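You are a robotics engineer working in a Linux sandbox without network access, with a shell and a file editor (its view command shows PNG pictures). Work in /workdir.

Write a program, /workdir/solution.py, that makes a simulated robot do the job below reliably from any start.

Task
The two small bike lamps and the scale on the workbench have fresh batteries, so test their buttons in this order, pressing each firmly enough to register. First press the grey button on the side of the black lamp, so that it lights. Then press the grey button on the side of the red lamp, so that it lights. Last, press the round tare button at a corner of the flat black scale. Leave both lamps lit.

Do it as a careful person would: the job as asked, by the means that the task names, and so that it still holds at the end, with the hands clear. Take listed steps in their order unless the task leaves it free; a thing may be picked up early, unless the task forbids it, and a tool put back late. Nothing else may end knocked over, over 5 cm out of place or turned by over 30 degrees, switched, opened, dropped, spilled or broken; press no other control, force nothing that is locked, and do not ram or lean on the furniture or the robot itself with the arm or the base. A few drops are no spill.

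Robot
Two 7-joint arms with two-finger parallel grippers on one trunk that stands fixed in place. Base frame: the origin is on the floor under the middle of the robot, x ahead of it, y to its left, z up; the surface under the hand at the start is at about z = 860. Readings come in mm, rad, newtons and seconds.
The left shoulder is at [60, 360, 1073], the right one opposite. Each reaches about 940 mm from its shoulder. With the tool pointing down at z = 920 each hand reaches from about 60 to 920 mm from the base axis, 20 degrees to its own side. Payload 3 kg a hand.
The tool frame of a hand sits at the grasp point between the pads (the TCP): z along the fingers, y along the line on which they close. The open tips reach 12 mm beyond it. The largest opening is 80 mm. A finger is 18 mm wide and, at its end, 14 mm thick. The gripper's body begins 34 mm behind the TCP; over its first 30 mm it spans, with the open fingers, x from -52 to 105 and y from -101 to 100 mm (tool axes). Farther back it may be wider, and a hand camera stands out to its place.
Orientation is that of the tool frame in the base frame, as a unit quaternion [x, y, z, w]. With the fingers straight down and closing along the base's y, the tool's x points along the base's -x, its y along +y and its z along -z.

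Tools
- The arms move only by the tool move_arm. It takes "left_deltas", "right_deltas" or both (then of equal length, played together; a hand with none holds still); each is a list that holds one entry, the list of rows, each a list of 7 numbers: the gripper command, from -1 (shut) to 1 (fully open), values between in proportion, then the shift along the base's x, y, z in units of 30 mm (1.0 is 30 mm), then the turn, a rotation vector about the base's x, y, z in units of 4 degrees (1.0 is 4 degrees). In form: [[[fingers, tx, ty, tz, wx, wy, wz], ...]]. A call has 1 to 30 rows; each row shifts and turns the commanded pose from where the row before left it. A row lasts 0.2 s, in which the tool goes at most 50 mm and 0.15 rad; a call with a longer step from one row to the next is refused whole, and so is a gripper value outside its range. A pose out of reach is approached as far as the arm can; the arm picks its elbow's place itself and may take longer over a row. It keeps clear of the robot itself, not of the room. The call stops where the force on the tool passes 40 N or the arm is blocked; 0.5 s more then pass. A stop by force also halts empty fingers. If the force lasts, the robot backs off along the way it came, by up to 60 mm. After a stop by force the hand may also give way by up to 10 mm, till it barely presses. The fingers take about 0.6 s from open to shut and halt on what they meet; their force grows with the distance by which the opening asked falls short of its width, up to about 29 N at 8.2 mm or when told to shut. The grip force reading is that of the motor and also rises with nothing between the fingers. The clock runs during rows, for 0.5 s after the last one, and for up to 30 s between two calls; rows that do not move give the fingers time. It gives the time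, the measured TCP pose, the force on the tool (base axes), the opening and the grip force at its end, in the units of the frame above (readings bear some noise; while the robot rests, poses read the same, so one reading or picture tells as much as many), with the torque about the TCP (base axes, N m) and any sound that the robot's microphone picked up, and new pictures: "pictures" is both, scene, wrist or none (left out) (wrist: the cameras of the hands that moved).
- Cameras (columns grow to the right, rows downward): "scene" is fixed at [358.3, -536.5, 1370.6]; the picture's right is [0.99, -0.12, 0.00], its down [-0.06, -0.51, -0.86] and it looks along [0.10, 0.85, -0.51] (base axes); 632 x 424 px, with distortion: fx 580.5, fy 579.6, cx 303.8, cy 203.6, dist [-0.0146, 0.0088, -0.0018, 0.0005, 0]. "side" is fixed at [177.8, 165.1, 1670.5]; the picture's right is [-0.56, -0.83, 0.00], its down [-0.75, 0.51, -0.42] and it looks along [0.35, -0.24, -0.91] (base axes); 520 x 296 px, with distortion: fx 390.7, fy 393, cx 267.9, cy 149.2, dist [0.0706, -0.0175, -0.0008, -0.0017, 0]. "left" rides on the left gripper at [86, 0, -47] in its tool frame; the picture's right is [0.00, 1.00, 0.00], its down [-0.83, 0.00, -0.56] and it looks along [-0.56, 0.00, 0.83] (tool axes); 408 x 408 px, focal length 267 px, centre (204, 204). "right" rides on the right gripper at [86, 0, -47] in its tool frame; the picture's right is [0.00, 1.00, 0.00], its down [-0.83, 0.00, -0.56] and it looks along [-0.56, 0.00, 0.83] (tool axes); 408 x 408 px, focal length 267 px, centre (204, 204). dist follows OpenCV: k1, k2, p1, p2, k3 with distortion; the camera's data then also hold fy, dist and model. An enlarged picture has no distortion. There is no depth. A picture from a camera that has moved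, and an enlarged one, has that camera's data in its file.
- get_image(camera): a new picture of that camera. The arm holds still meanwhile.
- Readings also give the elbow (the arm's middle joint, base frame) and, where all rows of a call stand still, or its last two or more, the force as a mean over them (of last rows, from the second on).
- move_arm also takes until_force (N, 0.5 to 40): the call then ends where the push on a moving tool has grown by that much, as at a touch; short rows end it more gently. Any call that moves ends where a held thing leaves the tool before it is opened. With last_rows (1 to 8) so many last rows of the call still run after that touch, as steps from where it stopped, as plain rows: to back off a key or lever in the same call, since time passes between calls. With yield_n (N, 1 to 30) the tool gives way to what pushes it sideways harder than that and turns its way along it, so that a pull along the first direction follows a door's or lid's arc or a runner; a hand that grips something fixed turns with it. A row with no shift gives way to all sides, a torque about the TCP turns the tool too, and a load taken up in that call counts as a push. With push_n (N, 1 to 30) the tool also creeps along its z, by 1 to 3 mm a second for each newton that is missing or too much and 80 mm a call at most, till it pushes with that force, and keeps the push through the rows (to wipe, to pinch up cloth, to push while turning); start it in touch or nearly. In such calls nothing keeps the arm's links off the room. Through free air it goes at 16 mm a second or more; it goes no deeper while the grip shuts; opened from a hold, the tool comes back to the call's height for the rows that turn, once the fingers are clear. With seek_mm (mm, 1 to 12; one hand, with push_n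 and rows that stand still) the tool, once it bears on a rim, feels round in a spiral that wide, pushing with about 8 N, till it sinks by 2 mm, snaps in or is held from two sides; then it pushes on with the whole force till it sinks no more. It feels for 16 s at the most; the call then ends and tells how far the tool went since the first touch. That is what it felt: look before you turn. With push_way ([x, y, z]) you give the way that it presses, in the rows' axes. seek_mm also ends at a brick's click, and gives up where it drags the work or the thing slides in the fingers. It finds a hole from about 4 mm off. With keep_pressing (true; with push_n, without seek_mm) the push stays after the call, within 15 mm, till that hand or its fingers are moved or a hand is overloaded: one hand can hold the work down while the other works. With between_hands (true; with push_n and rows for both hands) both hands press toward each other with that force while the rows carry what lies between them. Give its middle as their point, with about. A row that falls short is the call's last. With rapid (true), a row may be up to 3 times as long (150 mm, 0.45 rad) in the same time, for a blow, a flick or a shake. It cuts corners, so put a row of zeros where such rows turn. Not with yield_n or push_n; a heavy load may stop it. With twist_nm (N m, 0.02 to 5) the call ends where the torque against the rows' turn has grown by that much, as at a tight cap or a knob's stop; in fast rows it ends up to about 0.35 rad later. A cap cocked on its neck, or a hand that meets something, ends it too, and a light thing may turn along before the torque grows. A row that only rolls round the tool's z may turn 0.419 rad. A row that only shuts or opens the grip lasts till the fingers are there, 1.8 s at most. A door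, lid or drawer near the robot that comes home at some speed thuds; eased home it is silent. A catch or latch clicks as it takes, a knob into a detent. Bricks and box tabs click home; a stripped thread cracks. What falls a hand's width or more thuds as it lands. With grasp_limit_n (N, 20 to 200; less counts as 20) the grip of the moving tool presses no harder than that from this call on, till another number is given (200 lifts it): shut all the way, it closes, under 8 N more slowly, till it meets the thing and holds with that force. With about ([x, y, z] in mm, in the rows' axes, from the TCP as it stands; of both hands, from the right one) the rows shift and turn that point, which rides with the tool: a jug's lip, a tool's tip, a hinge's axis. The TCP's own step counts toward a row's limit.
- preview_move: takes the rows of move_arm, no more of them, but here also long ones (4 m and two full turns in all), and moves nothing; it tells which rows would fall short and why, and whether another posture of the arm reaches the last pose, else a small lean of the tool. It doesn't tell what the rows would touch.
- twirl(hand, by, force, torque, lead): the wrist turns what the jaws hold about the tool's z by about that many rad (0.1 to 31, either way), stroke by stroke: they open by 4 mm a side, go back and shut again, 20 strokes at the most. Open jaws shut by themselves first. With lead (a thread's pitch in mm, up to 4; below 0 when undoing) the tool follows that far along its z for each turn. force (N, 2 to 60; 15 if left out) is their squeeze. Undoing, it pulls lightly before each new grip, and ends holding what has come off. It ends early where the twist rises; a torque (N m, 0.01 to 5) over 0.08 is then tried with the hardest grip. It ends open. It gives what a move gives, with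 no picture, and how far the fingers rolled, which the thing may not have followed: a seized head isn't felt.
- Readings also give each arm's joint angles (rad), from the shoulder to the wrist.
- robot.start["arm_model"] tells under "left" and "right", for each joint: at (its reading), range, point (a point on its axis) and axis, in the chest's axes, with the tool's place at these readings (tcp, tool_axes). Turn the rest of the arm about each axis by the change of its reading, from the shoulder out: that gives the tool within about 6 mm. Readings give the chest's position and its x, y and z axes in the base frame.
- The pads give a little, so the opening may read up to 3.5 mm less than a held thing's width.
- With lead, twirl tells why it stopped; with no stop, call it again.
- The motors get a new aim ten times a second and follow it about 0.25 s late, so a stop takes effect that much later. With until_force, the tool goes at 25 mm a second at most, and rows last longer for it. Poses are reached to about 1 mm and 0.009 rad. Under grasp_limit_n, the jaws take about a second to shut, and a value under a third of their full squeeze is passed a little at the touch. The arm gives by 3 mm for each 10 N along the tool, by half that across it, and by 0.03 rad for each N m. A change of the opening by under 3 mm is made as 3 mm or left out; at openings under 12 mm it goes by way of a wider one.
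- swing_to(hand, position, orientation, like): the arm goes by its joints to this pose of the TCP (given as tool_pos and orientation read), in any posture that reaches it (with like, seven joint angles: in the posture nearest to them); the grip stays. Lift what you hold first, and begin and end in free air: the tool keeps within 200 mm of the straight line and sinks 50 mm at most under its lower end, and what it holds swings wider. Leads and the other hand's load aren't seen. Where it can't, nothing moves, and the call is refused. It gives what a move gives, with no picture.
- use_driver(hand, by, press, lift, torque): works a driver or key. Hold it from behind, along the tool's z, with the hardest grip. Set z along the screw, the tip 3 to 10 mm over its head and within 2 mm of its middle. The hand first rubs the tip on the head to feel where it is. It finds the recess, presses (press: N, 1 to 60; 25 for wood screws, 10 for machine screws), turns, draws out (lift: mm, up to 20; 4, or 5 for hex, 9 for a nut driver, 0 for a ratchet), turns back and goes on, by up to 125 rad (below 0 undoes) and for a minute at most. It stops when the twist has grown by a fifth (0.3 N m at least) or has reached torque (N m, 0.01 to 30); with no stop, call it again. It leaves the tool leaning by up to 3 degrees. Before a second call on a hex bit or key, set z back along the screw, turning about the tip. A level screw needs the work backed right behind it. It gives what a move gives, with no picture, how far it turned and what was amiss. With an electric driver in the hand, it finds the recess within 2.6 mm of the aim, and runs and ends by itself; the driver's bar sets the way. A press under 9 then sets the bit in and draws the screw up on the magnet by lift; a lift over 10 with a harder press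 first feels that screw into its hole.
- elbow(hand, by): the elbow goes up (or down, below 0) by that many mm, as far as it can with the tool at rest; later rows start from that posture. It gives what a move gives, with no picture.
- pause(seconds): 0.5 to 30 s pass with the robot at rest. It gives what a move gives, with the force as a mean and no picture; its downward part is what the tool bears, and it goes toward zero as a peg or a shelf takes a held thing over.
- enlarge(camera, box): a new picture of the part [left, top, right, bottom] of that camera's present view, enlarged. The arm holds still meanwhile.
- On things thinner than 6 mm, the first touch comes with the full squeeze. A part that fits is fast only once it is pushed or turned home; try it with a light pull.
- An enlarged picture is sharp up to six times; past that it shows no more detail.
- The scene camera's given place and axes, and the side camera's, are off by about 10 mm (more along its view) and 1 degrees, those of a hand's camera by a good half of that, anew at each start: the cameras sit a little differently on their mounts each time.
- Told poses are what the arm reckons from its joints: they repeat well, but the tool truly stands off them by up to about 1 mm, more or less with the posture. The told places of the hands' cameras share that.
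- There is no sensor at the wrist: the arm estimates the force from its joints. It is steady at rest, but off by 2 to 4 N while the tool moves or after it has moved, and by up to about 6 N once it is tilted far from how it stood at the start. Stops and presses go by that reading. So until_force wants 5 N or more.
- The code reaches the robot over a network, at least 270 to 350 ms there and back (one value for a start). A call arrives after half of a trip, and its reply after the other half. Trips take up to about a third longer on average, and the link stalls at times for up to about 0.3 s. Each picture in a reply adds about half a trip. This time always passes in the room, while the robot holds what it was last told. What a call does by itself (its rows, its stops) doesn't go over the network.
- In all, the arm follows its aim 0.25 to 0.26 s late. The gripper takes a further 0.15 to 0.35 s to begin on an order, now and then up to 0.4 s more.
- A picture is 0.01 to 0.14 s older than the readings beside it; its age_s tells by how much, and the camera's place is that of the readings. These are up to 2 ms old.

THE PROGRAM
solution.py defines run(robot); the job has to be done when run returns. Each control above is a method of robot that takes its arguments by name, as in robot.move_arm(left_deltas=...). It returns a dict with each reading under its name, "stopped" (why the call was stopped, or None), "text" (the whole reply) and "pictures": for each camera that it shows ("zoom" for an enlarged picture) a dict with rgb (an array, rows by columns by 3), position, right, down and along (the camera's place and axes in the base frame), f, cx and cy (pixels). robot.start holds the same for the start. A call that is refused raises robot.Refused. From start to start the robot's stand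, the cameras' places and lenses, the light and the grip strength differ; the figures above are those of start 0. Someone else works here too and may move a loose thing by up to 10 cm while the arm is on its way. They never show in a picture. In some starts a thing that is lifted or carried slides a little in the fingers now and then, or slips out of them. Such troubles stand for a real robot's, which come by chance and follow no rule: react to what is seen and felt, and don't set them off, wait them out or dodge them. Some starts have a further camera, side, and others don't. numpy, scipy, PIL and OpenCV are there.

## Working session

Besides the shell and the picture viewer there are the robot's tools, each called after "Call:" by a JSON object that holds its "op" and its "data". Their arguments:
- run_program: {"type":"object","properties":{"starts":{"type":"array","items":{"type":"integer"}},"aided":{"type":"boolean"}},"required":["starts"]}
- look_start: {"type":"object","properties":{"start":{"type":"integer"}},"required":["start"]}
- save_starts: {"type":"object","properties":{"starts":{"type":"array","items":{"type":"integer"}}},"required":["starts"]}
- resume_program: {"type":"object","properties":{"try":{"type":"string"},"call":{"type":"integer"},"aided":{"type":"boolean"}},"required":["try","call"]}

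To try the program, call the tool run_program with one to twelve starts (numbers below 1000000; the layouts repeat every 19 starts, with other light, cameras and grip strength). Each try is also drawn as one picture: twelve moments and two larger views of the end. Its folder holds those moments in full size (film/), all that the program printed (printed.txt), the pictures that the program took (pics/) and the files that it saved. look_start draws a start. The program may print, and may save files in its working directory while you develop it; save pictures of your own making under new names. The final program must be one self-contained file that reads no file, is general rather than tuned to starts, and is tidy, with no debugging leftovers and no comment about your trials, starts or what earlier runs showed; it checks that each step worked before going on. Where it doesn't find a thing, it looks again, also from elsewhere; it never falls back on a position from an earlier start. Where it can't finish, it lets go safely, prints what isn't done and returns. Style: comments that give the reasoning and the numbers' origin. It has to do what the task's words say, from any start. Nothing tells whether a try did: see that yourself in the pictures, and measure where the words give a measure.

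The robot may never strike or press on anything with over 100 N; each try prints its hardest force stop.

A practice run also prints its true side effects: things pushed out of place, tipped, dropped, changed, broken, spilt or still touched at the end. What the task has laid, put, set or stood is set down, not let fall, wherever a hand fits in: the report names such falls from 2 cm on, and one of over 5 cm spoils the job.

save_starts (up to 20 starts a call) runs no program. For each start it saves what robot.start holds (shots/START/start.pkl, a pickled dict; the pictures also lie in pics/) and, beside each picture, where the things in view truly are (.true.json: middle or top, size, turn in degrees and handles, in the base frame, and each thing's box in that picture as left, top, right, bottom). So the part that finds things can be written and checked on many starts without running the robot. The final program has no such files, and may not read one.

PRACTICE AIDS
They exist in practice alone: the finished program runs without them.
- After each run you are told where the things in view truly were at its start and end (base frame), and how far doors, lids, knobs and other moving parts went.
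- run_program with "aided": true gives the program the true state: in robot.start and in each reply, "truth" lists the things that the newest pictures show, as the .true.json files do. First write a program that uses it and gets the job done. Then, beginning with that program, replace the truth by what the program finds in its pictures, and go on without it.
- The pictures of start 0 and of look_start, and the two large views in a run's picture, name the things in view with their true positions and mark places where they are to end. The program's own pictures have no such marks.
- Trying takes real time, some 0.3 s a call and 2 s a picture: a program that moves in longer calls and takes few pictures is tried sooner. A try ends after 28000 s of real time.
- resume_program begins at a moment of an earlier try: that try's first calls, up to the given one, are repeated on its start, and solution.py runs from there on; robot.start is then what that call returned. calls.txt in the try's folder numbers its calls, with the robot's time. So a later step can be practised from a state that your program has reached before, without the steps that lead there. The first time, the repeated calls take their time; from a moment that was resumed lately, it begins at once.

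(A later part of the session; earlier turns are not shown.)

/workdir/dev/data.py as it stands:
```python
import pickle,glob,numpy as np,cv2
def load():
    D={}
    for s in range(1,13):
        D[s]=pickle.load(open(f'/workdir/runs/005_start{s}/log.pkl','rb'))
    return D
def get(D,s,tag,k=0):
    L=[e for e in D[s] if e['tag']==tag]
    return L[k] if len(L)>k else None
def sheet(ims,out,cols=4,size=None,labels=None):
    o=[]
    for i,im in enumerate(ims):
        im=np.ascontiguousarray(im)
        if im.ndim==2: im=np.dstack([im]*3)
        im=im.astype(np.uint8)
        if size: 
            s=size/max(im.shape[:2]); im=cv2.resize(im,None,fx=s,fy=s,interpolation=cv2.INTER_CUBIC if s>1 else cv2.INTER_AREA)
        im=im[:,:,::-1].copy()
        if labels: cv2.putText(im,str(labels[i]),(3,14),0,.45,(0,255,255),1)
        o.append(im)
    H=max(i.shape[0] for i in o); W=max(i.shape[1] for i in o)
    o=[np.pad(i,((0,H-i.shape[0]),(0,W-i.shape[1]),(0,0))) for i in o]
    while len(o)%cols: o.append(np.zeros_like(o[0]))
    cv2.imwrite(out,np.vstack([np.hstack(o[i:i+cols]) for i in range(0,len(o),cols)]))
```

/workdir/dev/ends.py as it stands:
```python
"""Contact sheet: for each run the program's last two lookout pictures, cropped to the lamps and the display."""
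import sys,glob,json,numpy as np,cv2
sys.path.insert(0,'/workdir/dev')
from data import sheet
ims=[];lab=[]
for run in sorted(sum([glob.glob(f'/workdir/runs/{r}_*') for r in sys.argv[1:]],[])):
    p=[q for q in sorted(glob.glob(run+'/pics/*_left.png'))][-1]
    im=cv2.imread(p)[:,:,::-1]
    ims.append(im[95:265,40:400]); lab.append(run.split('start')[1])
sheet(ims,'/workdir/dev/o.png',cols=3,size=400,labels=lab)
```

View /workdir/dev/o2.png

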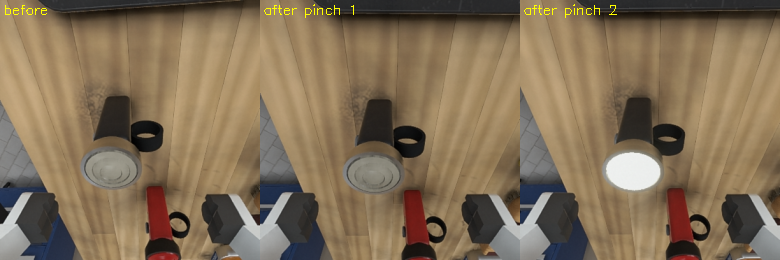

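Call:
{"op": "run_program", "data": {"starts": [190001,190004,190007,190010,380003,380006,380009,380012,570014,570016,570017,570018]}}

```text
start 190001: the program ran to its end; ended at 115 s after 49 calls; force stops 0; side effects: none; picture: runs/028_start190001/film.png
truly, at the start (base frame, mm): front lamp button middle [605.0, -50.0, 912.0], slid to -0.0 (shut 0.0, open 2.0); rear lamp button middle [645.0, -190.0, 912.0], slid to -0.0 (shut 0.0, open 2.0); kitchen scale tare button middle [594.0, 65.0, 879.0], slid to -0.0 (shut 0.0, open 2.0); rear bike lamp middle [669.0, -190.0, 904.0], turned -90.0 degrees; kitchen scale middle [680.0, 120.0, 869.0], turned -90.0 degrees; front bike lamp middle [629.0, -50.0, 904.0], turned -90.0 degrees; sanding block middle [850.0, -290.0, 875.0], turned 0.0 degrees; brake lever arm middle [775.0, 207.0, 867.0], turned to -0.0 degrees (shut 0.0, open 32.0); cleaning brush middle [845.0, -190.0, 877.0], turned -5.0 degrees; grease tin middle [835.0, -410.0, 871.0], turned -90.0 degrees; brake lever screw middle [773.0, 269.0, 881.0], turned to 0.0 degrees (shut -720.0, open 760.0); brake lever middle [788.0, 273.0, 868.0], turned -164.0 degrees; sponge middle [840.0, -100.0, 876.0]; nut middle [945.0, -295.0, 864.0], turned 10.0 degrees; rack clamp bolt middle [909.0, 216.0, 879.0], turned to 0.0 degrees (shut -720.0, open 760.0); rack clamp middle [899.0, 232.0, 867.0], turned -60.0 degrees
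truly, at the end (base frame, mm): front lamp button middle [603.0, -50.0, 912.0], slid to -0.0 (shut 0.0, open 2.0); rear lamp button middle [644.0, -191.0, 912.0], slid to -0.0 (shut 0.0, open 2.0); kitchen scale tare button middle [594.0, 65.0, 879.0], slid to -0.0 (shut 0.0, open 2.0); rear bike lamp middle [668.0, -191.0, 904.0], turned -89.0 degrees
truly, parts that move: front lamp button slides from 0 (shut) to 2 (open) mm: -0 at the start, -0 to 2 on the way, -0 at the end; rear lamp button slides from 0 (shut) to 2 (open) mm: -0 at the start, -0 to 2 on the way, -0 at the end; kitchen scale tare button slides from 0 (shut) to 2 (open) mm: -0 at the start, -0 to 1.6 on the way, -0 at the end; brake lever arm turns from 0 (shut) to 32 (open) degrees: -0 at the start, -0 to -0 on the way, -0 at the end; brake lever screw turns from -720 (shut) to 760 (open) degrees: 0 at the start, 0 to 0 on the way, 0 at the end; rack clamp bolt turns from -720 (shut) to 760 (open) degrees: 0 at the start, 0 to 0 on the way, 0 at the end; tube drawer slides from 0 (shut) to 340 (open) mm: 0 at the start, 0 to 0 on the way, 0 at the end; stem bolt turns from -720 (shut) to 760 (open) degrees: 0 at the start, 0 to 0 on the way, 0 at the end

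start 190004: the program ran to its end; ended at 111 s after 49 calls; force stops 0; side effects: none; picture: runs/028_start190004/film.png
truly, at the start (base frame, mm): front lamp button middle [605.0, -50.0, 912.0], slid to -0.0 (shut 0.0, open 2.0); rear lamp button middle [645.0, -190.0, 912.0], slid to -0.0 (shut 0.0, open 2.0); kitchen scale tare button middle [594.0, 65.0, 879.0], slid to -0.0 (shut 0.0, open 2.0); rear bike lamp middle [669.0, -190.0, 904.0], turned -90.0 degrees; kitchen scale middle [680.0, 120.0, 869.0], turned -90.0 degrees; brake lever screw middle [773.0, 269.0, 881.0], turned to 0.0 degrees (shut -720.0, open 760.0); brake lever arm middle [775.0, 207.0, 867.0], turned to -0.0 degrees (shut 0.0, open 32.0); brake lever middle [788.0, 273.0, 868.0], turned -164.0 degrees; front bike lamp middle [629.0, -50.0, 904.0], turned -90.0 degrees; stem bolt middle [849.0, 383.0, 905.0], turned to 0.0 degrees (shut -720.0, open 760.0); cleaning brush middle [845.0, -190.0, 877.0], turned -5.0 degrees; sanding block middle [850.0, -290.0, 875.0], turned 0.0 degrees; rack clamp bolt middle [909.0, 216.0, 879.0], turned to 0.0 degrees (shut -720.0, open 760.0); rack clamp middle [899.0, 232.0, 867.0], turned -60.0 degrees; grease tin middle [835.0, -410.0, 871.0], turned -90.0 degrees; sponge middle [840.0, -100.0, 876.0]
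truly, at the end (base frame, mm): front lamp button middle [601.0, -50.0, 912.0], slid to -0.0 (shut 0.0, open 2.0); rear lamp button middle [644.0, -190.0, 912.0], slid to -0.0 (shut 0.0, open 2.0); kitchen scale tare button middle [594.0, 65.0, 879.0], slid to -0.0 (shut 0.0, open 2.0); rear bike lamp middle [668.0, -190.0, 904.0], turned -90.0 degrees
truly, parts that move: front lamp button slides from 0 (shut) to 2 (open) mm: -0 at the start, -0 to 2 on the way, -0 at the end; rear lamp button slides from 0 (shut) to 2 (open) mm: -0 at the start, -0 to 2 on the way, -0 at the end; kitchen scale tare button slides from 0 (shut) to 2 (open) mm: -0 at the start, -0 to 1.7 on the way, -0 at the end; brake lever screw turns from -720 (shut) to 760 (open) degrees: 0 at the start, 0 to 0 on the way, 0 at the end; brake lever arm turns from 0 (shut) to 32 (open) degrees: -0 at the start, -0 to -0 on the way, -0 at the end; stem bolt turns from -720 (shut) to 760 (open) degrees: 0 at the start, 0 to 0 on the way, 0 at the end; rack clamp bolt turns from -720 (shut) to 760 (open) degrees: 0 at the start, 0 to 0 on the way, 0 at the end; tube drawer slides from 0 (shut) to 340 (open) mm: 0 at the start, 0 to 0 on the way, 0 at the end

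start 190007: the program ran to its end; ended at 113 s after 49 calls; force stops 0; side effects: none; picture: runs/028_start190007/film.png
truly, at the start (base frame, mm): front lamp button middle [605.0, -50.0, 912.0], slid to -0.0 (shut 0.0, open 2.0); rear lamp button middle [645.0, -190.0, 912.0], slid to -0.0 (shut 0.0, open 2.0); kitchen scale tare button middle [594.0, 65.0, 879.0], slid to -0.0 (shut 0.0, open 2.0); rear bike lamp middle [669.0, -190.0, 904.0], turned -90.0 degrees; kitchen scale middle [680.0, 120.0, 869.0], turned -90.0 degrees; front bike lamp middle [629.0, -50.0, 904.0], turned -90.0 degrees; brake lever screw middle [773.0, 269.0, 881.0], turned to 0.0 degrees (shut -720.0, open 760.0); sanding block middle [850.0, -290.0, 875.0], turned 0.0 degrees; cleaning brush middle [845.0, -190.0, 877.0], turned -5.0 degrees; brake lever arm middle [775.0, 207.0, 867.0], turned to -0.0 degrees (shut 0.0, open 32.0); brake lever middle [788.0, 273.0, 868.0], turned -164.0 degrees; grease tin middle [835.0, -410.0, 871.0], turned -90.0 degrees; sponge middle [840.0, -100.0, 876.0]; stem bolt middle [849.0, 383.0, 905.0], turned to 0.0 degrees (shut -720.0, open 760.0); nut middle [945.0, -295.0, 864.0], turned 10.0 degrees; handlebar stem middle [836.0, 444.0, 880.0], turned -78.0 degrees
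truly, at the end (base frame, mm): front lamp button middle [600.0, -50.0, 912.0], slid to -0.0 (shut 0.0, open 2.0); rear lamp button middle [642.0, -191.0, 912.0], slid to -0.0 (shut 0.0, open 2.0); kitchen scale tare button middle [594.0, 65.0, 879.0], slid to -0.0 (shut 0.0, open 2.0); rear bike lamp middle [666.0, -191.0, 904.0], turned -90.0 degrees
truly, parts that move: front lamp button slides from 0 (shut) to 2 (open) mm: -0 at the start, -0 to 2 on the way, -0 at the end; rear lamp button slides from 0 (shut) to 2 (open) mm: -0 at the start, -0 to 2 on the way, -0 at the end; kitchen scale tare button slides from 0 (shut) to 2 (open) mm: -0 at the start, -0 to 1.6 on the way, -0 at the end; brake lever screw turns from -720 (shut) to 760 (open) degrees: 0 at the start, 0 to 0 on the way, 0 at the end; brake lever arm turns from 0 (shut) to 32 (open) degrees: -0 at the start, -0 to -0 on the way, -0 at the end; stem bolt turns from -720 (shut) to 760 (open) degrees: 0 at the start, 0 to 0 on the way, 0 at the end; rack clamp bolt turns from -720 (shut) to 760 (open) degrees: 0 at the start, 0 to 0 on the way, 0 at the end; tube drawer slides from 0 (shut) to 340 (open) mm: 0 at the start, 0 to 0 on the way, 0 at the end

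start 190010: the program ran to its end; ended at 110 s after 49 calls; force stops 0; side effects: none; picture: runs/028_start190010/film.png
truly, at the start (base frame, mm): front lamp button middle [605.0, -50.0, 912.0], slid to -0.0 (shut 0.0, open 2.0); rear lamp button middle [645.0, -190.0, 912.0], slid to -0.0 (shut 0.0, open 2.0); kitchen scale tare button middle [594.0, 65.0, 879.0], slid to -0.0 (shut 0.0, open 2.0); kitchen scale middle [680.0, 120.0, 869.0], turned -90.0 degrees; front bike lamp middle [629.0, -50.0, 904.0], turned -90.0 degrees; rear bike lamp middle [669.0, -190.0, 904.0], turned -90.0 degrees; brake lever arm middle [775.0, 207.0, 867.0], turned to -0.0 degrees (shut 0.0, open 32.0); brake lever screw middle [773.0, 269.0, 881.0], turned to 0.0 degrees (shut -720.0, open 760.0); brake lever middle [788.0, 273.0, 868.0], turned -164.0 degrees; tube drawer middle [691.0, -20.0, 734.0], slid to 0.0 (shut 0.0, open 340.0); sanding block middle [850.0, -290.0, 875.0], turned 0.0 degrees; cleaning brush middle [845.0, -190.0, 877.0], turned -5.0 degrees
truly, at the end (base frame, mm): front lamp button middle [603.0, -50.0, 912.0], slid to -0.0 (shut 0.0, open 2.0); rear lamp button middle [642.0, -191.0, 912.0], slid to -0.0 (shut 0.0, open 2.0); kitchen scale tare button middle [594.0, 65.0, 879.0], slid to -0.0 (shut 0.0, open 2.0); rear bike lamp middle [666.0, -191.0, 904.0], turned -90.0 degrees
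truly, parts that move: front lamp button slides from 0 (shut) to 2 (open) mm: -0 at the start, -0 to 2 on the way, -0 at the end; rear lamp button slides from 0 (shut) to 2 (open) mm: -0 at the start, -0 to 2.1 on the way, -0 at the end; kitchen scale tare button slides from 0 (shut) to 2 (open) mm: -0 at the start, -0 to 1.6 on the way, -0 at the end; brake lever arm turns from 0 (shut) to 32 (open) degrees: -0 at the start, -0 to -0 on the way, -0 at the end; brake lever screw turns from -720 (shut) to 760 (open) degrees: 0 at the start, 0 to 0 on the way, 0 at the end; tube drawer slides from 0 (shut) to 340 (open) mm: 0 at the start, 0 to 0 on the way, 0 at the end; rag drawer slides from 0 (shut) to 340 (open) mm: 0 at the start, 0 to 0 on the way, 0 at the end

start 380003: the program ran to its end; ended at 116 s after 49 calls; force stops 0; side effects: none; picture: runs/028_start380003/film.png
truly, at the start (base frame, mm): front lamp button middle [555.0, 50.0, 912.0], slid to -0.0 (shut 0.0, open 2.0); rear lamp button middle [595.0, -90.0, 912.0], slid to -0.0 (shut 0.0, open 2.0); kitchen scale tare button middle [544.0, 165.0, 879.0], slid to -0.0 (shut 0.0, open 2.0); kitchen scale middle [630.0, 220.0, 869.0], turned -90.0 degrees; rear bike lamp middle [619.0, -90.0, 904.0], turned -90.0 degrees; front bike lamp middle [579.0, 50.0, 904.0], turned -90.0 degrees; brake lever arm middle [725.0, 307.0, 867.0], turned to -0.0 degrees (shut 0.0, open 32.0); brake lever screw middle [723.0, 369.0, 881.0], turned to 0.0 degrees (shut -720.0, open 760.0); brake lever middle [738.0, 373.0, 868.0], turned -164.0 degrees; sanding block middle [800.0, -190.0, 875.0], turned 0.0 degrees; grease tin middle [785.0, -310.0, 871.0], turned -90.0 degrees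; cleaning brush middle [795.0, -90.0, 877.0], turned -5.0 degrees; rack clamp bolt middle [859.0, 316.0, 879.0], turned to 0.0 degrees (shut -720.0, open 760.0); rack clamp middle [849.0, 332.0, 867.0], turned -60.0 degrees; stem bolt middle [799.0, 483.0, 905.0], turned to 0.0 degrees (shut -720.0, open 760.0); sponge middle [790.0, 0.0, 876.0]
truly, at the end (base frame, mm): front lamp button middle [554.0, 50.0, 912.0], slid to -0.0 (shut 0.0, open 2.0); rear lamp button middle [592.0, -90.0, 912.0], slid to -0.0 (shut 0.0, open 2.0); kitchen scale tare button middle [544.0, 165.0, 879.0], slid to -0.0 (shut 0.0, open 2.0); brake lever screw middle [723.0, 369.0, 881.0], turned to 0.0 degrees (shut -720.0, open 760.0); kitchen scale middle [630.0, 220.0, 869.0], turned -90.0 degrees; brake lever middle [738.0, 373.0, 868.0], turned -164.0 degrees; paint brush middle [755.0, -510.0, 868.0], turned -86.0 degrees; brake lever arm middle [725.0, 307.0, 867.0], turned to -0.0 degrees (shut 0.0, open 32.0)
truly, parts that move: front lamp button slides from 0 (shut) to 2 (open) mm: -0 at the start, -0 to 2 on the way, -0 at the end; rear lamp button slides from 0 (shut) to 2 (open) mm: -0 at the start, -0 to 2 on the way, -0 at the end; kitchen scale tare button slides from 0 (shut) to 2 (open) mm: -0 at the start, -0 to 1.5 on the way, -0 at the end; brake lever arm turns from 0 (shut) to 32 (open) degrees: -0 at the start, -0 to -0 on the way, -0 at the end; brake lever screw turns from -720 (shut) to 760 (open) degrees: 0 at the start, 0 to 0 on the way, 0 at the end; rack clamp bolt turns from -720 (shut) to 760 (open) degrees: 0 at the start, 0 to 0 on the way, 0 at the end; stem bolt turns from -720 (shut) to 760 (open) degrees: 0 at the start, 0 to 0 on the way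, 0 at the end; tube drawer slides from 0 (shut) to 340 (open) mm: 0 at the start, 0 to 0 on the way, 0 at the end

start 380006: the program ran to its end; ended at 113 s after 49 calls; force stops 0; side effects: none; picture: runs/028_start380006/film.png
truly, at the start (base frame, mm): front lamp button middle [555.0, 50.0, 912.0], slid to -0.0 (shut 0.0, open 2.0); rear lamp button middle [595.0, -90.0, 912.0], slid to -0.0 (shut 0.0, open 2.0); kitchen scale tare button middle [544.0, 165.0, 879.0], slid to -0.0 (shut 0.0, open 2.0); rear bike lamp middle [619.0, -90.0, 904.0], turned -90.0 degrees; kitchen scale middle [630.0, 220.0, 869.0], turned -90.0 degrees; brake lever screw middle [723.0, 369.0, 881.0], turned to 0.0 degrees (shut -720.0, open 760.0); brake lever arm middle [725.0, 307.0, 867.0], turned to -0.0 degrees (shut 0.0, open 32.0); brake lever middle [738.0, 373.0, 868.0], turned -164.0 degrees; front bike lamp middle [579.0, 50.0, 904.0], turned -90.0 degrees; stem bolt middle [799.0, 483.0, 905.0], turned to 0.0 degrees (shut -720.0, open 760.0); rack clamp bolt middle [859.0, 316.0, 879.0], turned to 0.0 degrees (shut -720.0, open 760.0); rack clamp middle [849.0, 332.0, 867.0], turned -60.0 degrees; sanding block middle [800.0, -190.0, 875.0], turned 0.0 degrees; grease tin middle [785.0, -310.0, 871.0], turned -90.0 degrees; cleaning brush middle [795.0, -90.0, 877.0], turned -5.0 degrees; handlebar stem middle [786.0, 544.0, 880.0], turned -78.0 degrees
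truly, at the end (base frame, mm): front lamp button middle [552.0, 50.0, 912.0], slid to -0.0 (shut 0.0, open 2.0); rear lamp button middle [593.0, -90.0, 912.0], slid to -0.0 (shut 0.0, open 2.0); kitchen scale tare button middle [544.0, 165.0, 879.0], slid to -0.0 (shut 0.0, open 2.0); brake lever screw middle [723.0, 369.0, 881.0], turned to 0.0 degrees (shut -720.0, open 760.0); kitchen scale middle [630.0, 220.0, 869.0], turned -90.0 degrees; brake lever middle [738.0, 373.0, 868.0], turned -164.0 degrees; paint brush middle [755.0, -510.0, 868.0], turned -86.0 degrees; brake lever arm middle [725.0, 307.0, 867.0], turned to -0.0 degrees (shut 0.0, open 32.0)
truly, parts that move: front lamp button slides from 0 (shut) to 2 (open) mm: -0 at the start, -0 to 2 on the way, -0 at the end; rear lamp button slides from 0 (shut) to 2 (open) mm: -0 at the start, -0 to 2 on the way, -0 at the end; kitchen scale tare button slides from 0 (shut) to 2 (open) mm: -0 at the start, -0 to 1.7 on the way, -0 at the end; brake lever screw turns from -720 (shut) to 760 (open) degrees: 0 at the start, 0 to 0 on the way, 0 at the end; brake lever arm turns from 0 (shut) to 32 (open) degrees: -0 at the start, -0 to -0 on the way, -0 at the end; stem bolt turns from -720 (shut) to 760 (open) degrees: 0 at the start, 0 to 0 on the way, 0 at the end; rack clamp bolt turns from -720 (shut) to 760 (open) degrees: 0 at the start, 0 to 0 on the way, 0 at the end; tube drawer slides from 0 (shut) to 340 (open) mm: 0 at the start, 0 to 0 on the way, 0 at the end

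start 380009: the program ran to its end; ended at 116 s after 49 calls; force stops 0; side effects: none; picture: runs/028_start380009/film.png
truly, at the start (base frame, mm): front lamp button middle [555.0, 50.0, 912.0], slid to -0.0 (shut 0.0, open 2.0); rear lamp button middle [595.0, -90.0, 912.0], slid to -0.0 (shut 0.0, open 2.0); kitchen scale tare button middle [544.0, 165.0, 879.0], slid to -0.0 (shut 0.0, open 2.0); rear bike lamp middle [619.0, -90.0, 904.0], turned -90.0 degrees; front bike lamp middle [579.0, 50.0, 904.0], turned -90.0 degrees; kitchen scale middle [630.0, 220.0, 869.0], turned -90.0 degrees; sanding block middle [800.0, -190.0, 875.0], turned 0.0 degrees; cleaning brush middle [795.0, -90.0, 877.0], turned -5.0 degrees; grease tin middle [785.0, -310.0, 871.0], turned -90.0 degrees; brake lever arm middle [725.0, 307.0, 867.0], turned to -0.0 degrees (shut 0.0, open 32.0); brake lever screw middle [723.0, 369.0, 881.0], turned to 0.0 degrees (shut -720.0, open 760.0); sponge middle [790.0, 0.0, 876.0]; brake lever middle [738.0, 373.0, 868.0], turned -164.0 degrees; nut middle [895.0, -195.0, 864.0], turned 10.0 degrees
truly, at the end (base frame, mm): front lamp button middle [554.0, 50.0, 912.0], slid to -0.0 (shut 0.0, open 2.0); rear lamp button middle [591.0, -90.0, 912.0], slid to -0.0 (shut 0.0, open 2.0); kitchen scale tare button middle [544.0, 165.0, 879.0], slid to -0.0 (shut 0.0, open 2.0); brake lever screw middle [723.0, 369.0, 881.0], turned to 0.0 degrees (shut -720.0, open 760.0); kitchen scale middle [630.0, 220.0, 869.0], turned -90.0 degrees; brake lever middle [738.0, 373.0, 868.0], turned -164.0 degrees; paint brush middle [755.0, -510.0, 868.0], turned -86.0 degrees; brake lever arm middle [725.0, 307.0,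 867.0], turned to -0.0 degrees (shut 0.0, open 32.0)
truly, parts that move: front lamp button slides from 0 (shut) to 2 (open) mm: -0 at the start, -0 to 2 on the way, -0 at the end; rear lamp button slides from 0 (shut) to 2 (open) mm: -0 at the start, -0 to 2 on the way, -0 at the end; kitchen scale tare button slides from 0 (shut) to 2 (open) mm: -0 at the start, -0 to 1.6 on the way, -0 at the end; brake lever arm turns from 0 (shut) to 32 (open) degrees: -0 at the start, -0 to -0 on the way, -0 at the end; brake lever screw turns from -720 (shut) to 760 (open) degrees: 0 at the start, 0 to 0 on the way, 0 at the end; tube drawer slides from 0 (shut) to 340 (open) mm: 0 at the start, 0 to 0 on the way, 0 at the end; rag drawer slides from 0 (shut) to 340 (open) mm: 0 at the start, 0 to 0 on the way, 0 at the end

start 380012: the program ran to its end; ended at 118 s after 49 calls; force stops 0; side effects: none; picture: runs/028_start380012/film.png
truly, at the start (base frame, mm): rear lamp button middle [645.0, -190.0, 912.0], slid to -0.0 (shut 0.0, open 2.0); kitchen scale tare button middle [594.0, 65.0, 879.0], slid to -0.0 (shut 0.0, open 2.0); rear bike lamp middle [669.0, -190.0, 904.0], turned -90.0 degrees; brake lever screw middle [773.0, 269.0, 881.0], turned to 0.0 degrees (shut -720.0, open 760.0); kitchen scale middle [680.0, 120.0, 869.0], turned -90.0 degrees; brake lever arm middle [775.0, 207.0, 867.0], turned to -0.0 degrees (shut 0.0, open 32.0); brake lever middle [788.0, 274.0, 868.0], turned -164.0 degrees; front bike lamp middle [629.0, -50.0, 904.0], turned -90.0 degrees; stem bolt middle [849.0, 383.0, 905.0], turned to 0.0 degrees (shut -720.0, open 760.0); rack clamp bolt middle [908.0, 217.0, 879.0], turned to 0.0 degrees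 (shut -720.0, open 760.0); rack clamp middle [899.0, 233.0, 867.0], turned -60.0 degrees; sanding block middle [850.0, -290.0, 875.0], turned 0.0 degrees; grease tin middle [835.0, -410.0, 871.0], turned -90.0 degrees; handlebar stem middle [836.0, 444.0, 880.0], turned -78.0 degrees; cleaning brush middle [845.0, -190.0, 877.0], turned -5.0 degrees; sponge middle [840.0, -100.0, 876.0]
truly, at the end (base frame, mm): front lamp button middle [602.0, -50.0, 912.0], slid to -0.0 (shut 0.0, open 2.0); rear lamp button middle [643.0, -190.0, 912.0], slid to -0.0 (shut 0.0, open 2.0); kitchen scale tare button middle [594.0, 65.0, 879.0], slid to -0.0 (shut 0.0, open 2.0); rear bike lamp middle [667.0, -190.0, 904.0], turned -90.0 degrees
truly, parts that move: rear lamp button slides from 0 (shut) to 2 (open) mm: -0 at the start, -0 to 2 on the way, -0 at the end; kitchen scale tare button slides from 0 (shut) to 2 (open) mm: -0 at the start, -0 to 1.6 on the way, -0 at the end; brake lever screw turns from -720 (shut) to 760 (open) degrees: 0 at the start, 0 to 0 on the way, 0 at the end; brake lever arm turns from 0 (shut) to 32 (open) degrees: -0 at the start, -0 to -0 on the way, -0 at the end; stem bolt turns from -720 (shut) to 760 (open) degrees: 0 at the start, 0 to 0 on the way, 0 at the end; rack clamp bolt turns from -720 (shut) to 760 (open) degrees: 0 at the start, 0 to 0 on the way, 0 at the end; front lamp button slides from 0 (shut) to 2 (open) mm: -0 at the start, -0 to 2 on the way, -0 at the end; tube drawer slides from 0 (shut) to 340 (open) mm: 0 at the start, 0 to 0 on the way, 0 at the end

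start 570014: the program ran to its end; ended at 113 s after 49 calls; force stops 0; side effects: none; picture: runs/028_start570014/film.png
truly, at the start (base frame, mm): front lamp button middle [605.0, -50.0, 912.0], slid to -0.0 (shut 0.0, open 2.0); rear lamp button middle [645.0, -190.0, 912.0], slid to -0.0 (shut 0.0, open 2.0); kitchen scale tare button middle [594.0, 65.0, 879.0], slid to -0.0 (shut 0.0, open 2.0); rear bike lamp middle [669.0, -190.0, 904.0], turned -90.0 degrees; kitchen scale middle [680.0, 120.0, 869.0], turned -90.0 degrees; front bike lamp middle [629.0, -50.0, 904.0], turned -90.0 degrees; brake lever arm middle [775.0, 207.0, 867.0], turned to -0.0 degrees (shut 0.0, open 32.0); brake lever screw middle [773.0, 269.0, 881.0], turned to 0.0 degrees (shut -720.0, open 760.0); brake lever middle [788.0, 274.0, 868.0], turned -164.0 degrees; rack clamp bolt middle [908.0, 217.0, 879.0], turned to 0.0 degrees (shut -720.0, open 760.0); tube drawer middle [691.0, -20.0, 734.0], slid to 0.0 (shut 0.0, open 340.0); cleaning brush middle [845.0, -190.0, 877.0], turned -5.0 degrees; rack clamp middle [899.0, 233.0, 867.0], turned -60.0 degrees; sponge middle [840.0, -100.0, 876.0]; sanding block middle [850.0, -290.0, 875.0], turned 0.0 degrees
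truly, at the end (base frame, mm): front lamp button middle [602.0, -50.0, 912.0], slid to -0.0 (shut 0.0, open 2.0); rear lamp button middle [644.0, -191.0, 912.0], slid to -0.0 (shut 0.0, open 2.0); kitchen scale tare button middle [594.0, 65.0, 879.0], slid to -0.0 (shut 0.0, open 2.0); rear bike lamp middle [668.0, -190.0, 904.0], turned -88.0 degrees
truly, parts that move: front lamp button slides from 0 (shut) to 2 (open) mm: -0 at the start, -0 to 2 on the way, -0 at the end; rear lamp button slides from 0 (shut) to 2 (open) mm: -0 at the start, -0 to 2 on the way, -0 at the end; kitchen scale tare button slides from 0 (shut) to 2 (open) mm: -0 at the start, -0 to 1.6 on the way, -0 at the end; brake lever arm turns from 0 (shut) to 32 (open) degrees: -0 at the start, -0 to -0 on the way, -0 at the end; brake lever screw turns from -720 (shut) to 760 (open) degrees: 0 at the start, 0 to 0 on the way, 0 at the end; rack clamp bolt turns from -720 (shut) to 760 (open) degrees: 0 at the start, 0 to 0 on the way, 0 at the end; tube drawer slides from 0 (shut) to 340 (open) mm: 0 at the start, 0 to 0 on the way, 0 at the end

start 570016: the program ran to its end; ended at 136 s after 62 calls; force stops 0; side effects: none; picture: runs/028_start570016/film.png
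truly, at the start (base frame, mm): front lamp button middle [605.0, 0.0, 912.0], slid to -0.0 (shut 0.0, open 2.0); rear lamp button middle [645.0, -140.0, 912.0], slid to -0.0 (shut 0.0, open 2.0); kitchen scale tare button middle [594.0, 115.0, 879.0], slid to -0.0 (shut 0.0, open 2.0); brake lever screw middle [773.0, 319.0, 881.0], turned to 0.0 degrees (shut -720.0, open 760.0); kitchen scale middle [680.0, 170.0, 869.0], turned -90.0 degrees; rear bike lamp middle [669.0, -140.0, 904.0], turned -90.0 degrees; brake lever middle [788.0, 323.0, 868.0], turned -164.0 degrees; brake lever arm middle [775.0, 257.0, 867.0], turned to -0.0 degrees (shut 0.0, open 32.0); front bike lamp middle [629.0, 0.0, 904.0], turned -90.0 degrees; stem bolt middle [849.0, 433.0, 905.0], turned to 0.0 degrees (shut -720.0, open 760.0); handlebar stem middle [836.0, 494.0, 880.0], turned -78.0 degrees; rack clamp middle [899.0, 282.0, 867.0], turned -60.0 degrees; rack clamp bolt middle [909.0, 266.0, 879.0], turned to 0.0 degrees (shut -720.0, open 760.0); spare crank arm middle [921.0, 463.0, 870.0], turned -96.0 degrees; sanding block middle [850.0, -240.0, 875.0], turned 0.0 degrees; cleaning brush middle [845.0, -140.0, 877.0], turned -5.0 degrees
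truly, at the end (base frame, mm): front lamp button middle [603.0, 0.0, 912.0], slid to -0.0 (shut 0.0, open 2.0); rear lamp button middle [641.0, -140.0, 912.0], slid to -0.0 (shut 0.0, open 2.0); kitchen scale tare button middle [594.0, 115.0, 879.0], slid to -0.0 (shut 0.0, open 2.0)
truly, parts that move: front lamp button slides from 0 (shut) to 2 (open) mm: -0 at the start, -0 to 2 on the way, -0 at the end; rear lamp button slides from 0 (shut) to 2 (open) mm: -0 at the start, -0 to 2 on the way, -0 at the end; kitchen scale tare button slides from 0 (shut) to 2 (open) mm: -0 at the start, -0 to 1.6 on the way, -0 at the end; brake lever screw turns from -720 (shut) to 760 (open) degrees: 0 at the start, 0 to 0 on the way, 0 at the end; brake lever arm turns from 0 (shut) to 32 (open) degrees: -0 at the start, -0 to -0 on the way, -0 at the end; stem bolt turns from -720 (shut) to 760 (open) degrees: 0 at the start, 0 to 0 on the way, 0 at the end; rack clamp bolt turns from -720 (shut) to 760 (open) degrees: 0 at the start, 0 to 0 on the way, 0 at the end; spares drawer slides from 0 (shut) to 340 (open) mm: 0 at the start, 0 to 0 on the way, 0 at the end
Attempt 1: the black lamp did not light.

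start 570017: the program ran to its end; ended at 110 s after 49 calls; force stops 0; side effects: none; picture: runs/028_start570017/film.png
truly, at the start (base frame, mm): front lamp button middle [605.0, 0.0, 912.0], slid to -0.0 (shut 0.0, open 2.0); rear lamp button middle [645.0, -140.0, 912.0], slid to -0.0 (shut 0.0, open 2.0); kitchen scale tare button middle [594.0, 115.0, 879.0], slid to -0.0 (shut 0.0, open 2.0); kitchen scale middle [680.0, 170.0, 869.0], turned -90.0 degrees; brake lever arm middle [775.0, 257.0, 867.0], turned to -0.0 degrees (shut 0.0, open 32.0); brake lever screw middle [773.0, 319.0, 881.0], turned to 0.0 degrees (shut -720.0, open 760.0); front bike lamp middle [629.0, 0.0, 904.0], turned -90.0 degrees; brake lever middle [788.0, 323.0, 868.0], turned -164.0 degrees; rear bike lamp middle [669.0, -140.0, 904.0], turned -90.0 degrees; rack clamp bolt middle [909.0, 266.0, 879.0], turned to 0.0 degrees (shut -720.0, open 760.0); rack clamp middle [899.0, 282.0, 867.0], turned -60.0 degrees; stem bolt middle [849.0, 433.0, 905.0], turned to 0.0 degrees (shut -720.0, open 760.0); sponge middle [840.0, -50.0, 876.0]; handlebar stem middle [836.0, 494.0, 880.0], turned -78.0 degrees; tube drawer middle [691.0, 30.0, 734.0], slid to 0.0 (shut 0.0, open 340.0)
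truly, at the end (base frame, mm): front lamp button middle [604.0, 0.0, 912.0], slid to -0.0 (shut 0.0, open 2.0); rear lamp button middle [643.0, -141.0, 912.0], slid to -0.0 (shut 0.0, open 2.0); kitchen scale tare button middle [594.0, 115.0, 879.0], slid to -0.0 (shut 0.0, open 2.0)
truly, parts that move: front lamp button slides from 0 (shut) to 2 (open) mm: -0 at the start, -0 to 2 on the way, -0 at the end; rear lamp button slides from 0 (shut) to 2 (open) mm: -0 at the start, -0 to 2 on the way, -0 at the end; kitchen scale tare button slides from 0 (shut) to 2 (open) mm: -0 at the start, -0 to 1.6 on the way, -0 at the end; brake lever arm turns from 0 (shut) to 32 (open) degrees: -0 at the start, -0 to -0 on the way, -0 at the end; brake lever screw turns from -720 (shut) to 760 (open) degrees: 0 at the start, 0 to 0 on the way, 0 at the end; rack clamp bolt turns from -720 (shut) to 760 (open) degrees: 0 at the start, 0 to 0 on the way, 0 at the end; stem bolt turns from -720 (shut) to 760 (open) degrees: 0 at the start, 0 to 0 on the way, 0 at the end; tube drawer slides from 0 (shut) to 340 (open) mm: 0 at the start, 0 to 0 on the way, 0 at the end

start 570018: the program ran to its end; ended at 114 s after 49 calls; force stops 0; side effects: none; picture: runs/028_start570018/film.png
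truly, at the start (base frame, mm): rear lamp button middle [645.0, -140.0, 912.0], slid to -0.0 (shut 0.0, open 2.0); kitchen scale tare button middle [594.0, 115.0, 879.0], slid to -0.0 (shut 0.0, open 2.0); rear bike lamp middle [669.0, -140.0, 904.0], turned -90.0 degrees; kitchen scale middle [680.0, 170.0, 869.0], turned -90.0 degrees; front bike lamp middle [629.0, 0.0, 904.0], turned -90.0 degrees; sanding block middle [850.0, -240.0, 875.0], turned 0.0 degrees; grease tin middle [835.0, -360.0, 871.0], turned -90.0 degrees; brake lever screw middle [773.0, 319.0, 881.0], turned to 0.0 degrees (shut -720.0, open 760.0); cleaning brush middle [845.0, -140.0, 877.0], turned -5.0 degrees; brake lever arm middle [775.0, 257.0, 867.0], turned to -0.0 degrees (shut 0.0, open 32.0); brake lever middle [788.0, 323.0, 868.0], turned -164.0 degrees; sponge middle [840.0, -50.0, 876.0]; nut middle [945.0, -245.0, 864.0], turned 10.0 degrees; paint brush middle [805.0, -560.0, 868.0], turned -86.0 degrees; degreaser bottle cap middle [1010.0, -100.0, 1043.0], turned -96.0 degrees; rack clamp bolt middle [909.0, 266.0, 879.0], turned to 0.0 degrees (shut -720.0, open 760.0)
truly, at the end (base frame, mm): front lamp button middle [601.0, 0.0, 912.0], slid to -0.0 (shut 0.0, open 2.0); rear lamp button middle [644.0, -140.0, 912.0], slid to -0.0 (shut 0.0, open 2.0); kitchen scale tare button middle [594.0, 115.0, 879.0], slid to -0.0 (shut 0.0, open 2.0)
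truly, parts that move: rear lamp button slides from 0 (shut) to 2 (open) mm: -0 at the start, -0 to 2 on the way, -0 at the end; kitchen scale tare button slides from 0 (shut) to 2 (open) mm: -0 at the start, -0 to 1.6 on the way, -0 at the end; brake lever screw turns from -720 (shut) to 760 (open) degrees: 0 at the start, 0 to 0 on the way, 0 at the end; brake lever arm turns from 0 (shut) to 32 (open) degrees: -0 at the start, -0 to -0 on the way, -0 at the end; rack clamp bolt turns from -720 (shut) to 760 (open) degrees: 0 at the start, 0 to 0 on the way, 0 at the end; front lamp button slides from 0 (shut) to 2 (open) mm: -0 at the start, -0 to 2 on the way, -0 at the end; tube drawer slides from 0 (shut) to 340 (open) mm: 0 at the start, 0 to 0 on the way, 0 at the end; rag drawer slides from 0 (shut) to 340 (open) mm: 0 at the start, 0 to 0 on the way, 0 at the end
```

```bash
cd /workdir && sed -i 's/im\[95:265,40:400\]/im[95:265,20:400]/' dev/ends.py && python3 dev/ends.py 028; cmp solution.py runs/028_start570018/solution.py && echo same file
```

```text
same file
```

View /workdir/dev/o.png

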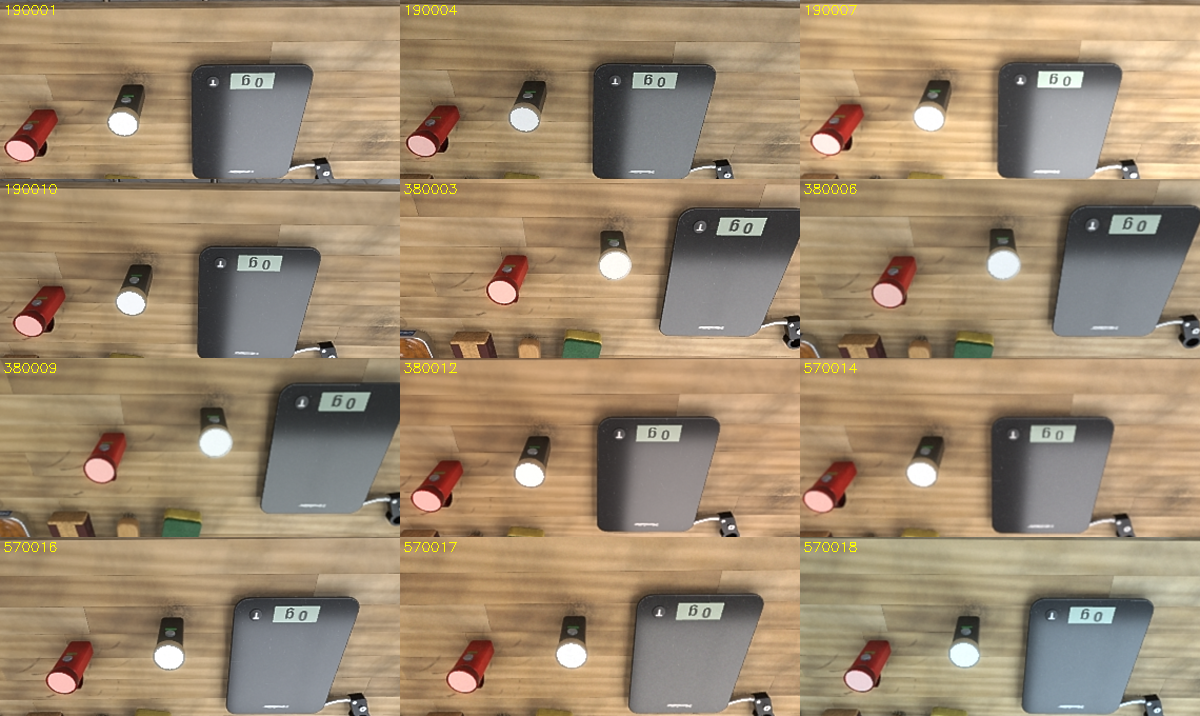

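```bash
cd /workdir && cmp solution.py dev/main.py && echo same && python3 -m py_compile solution.py && echo compiles && wc -l solution.py && grep -nE "open\(|truth|pickle|imwrite|\.save\(" solution.py || echo "no file access / truth use"
```

```text
same
compiles
721 solution.py
no file access / truth use
```

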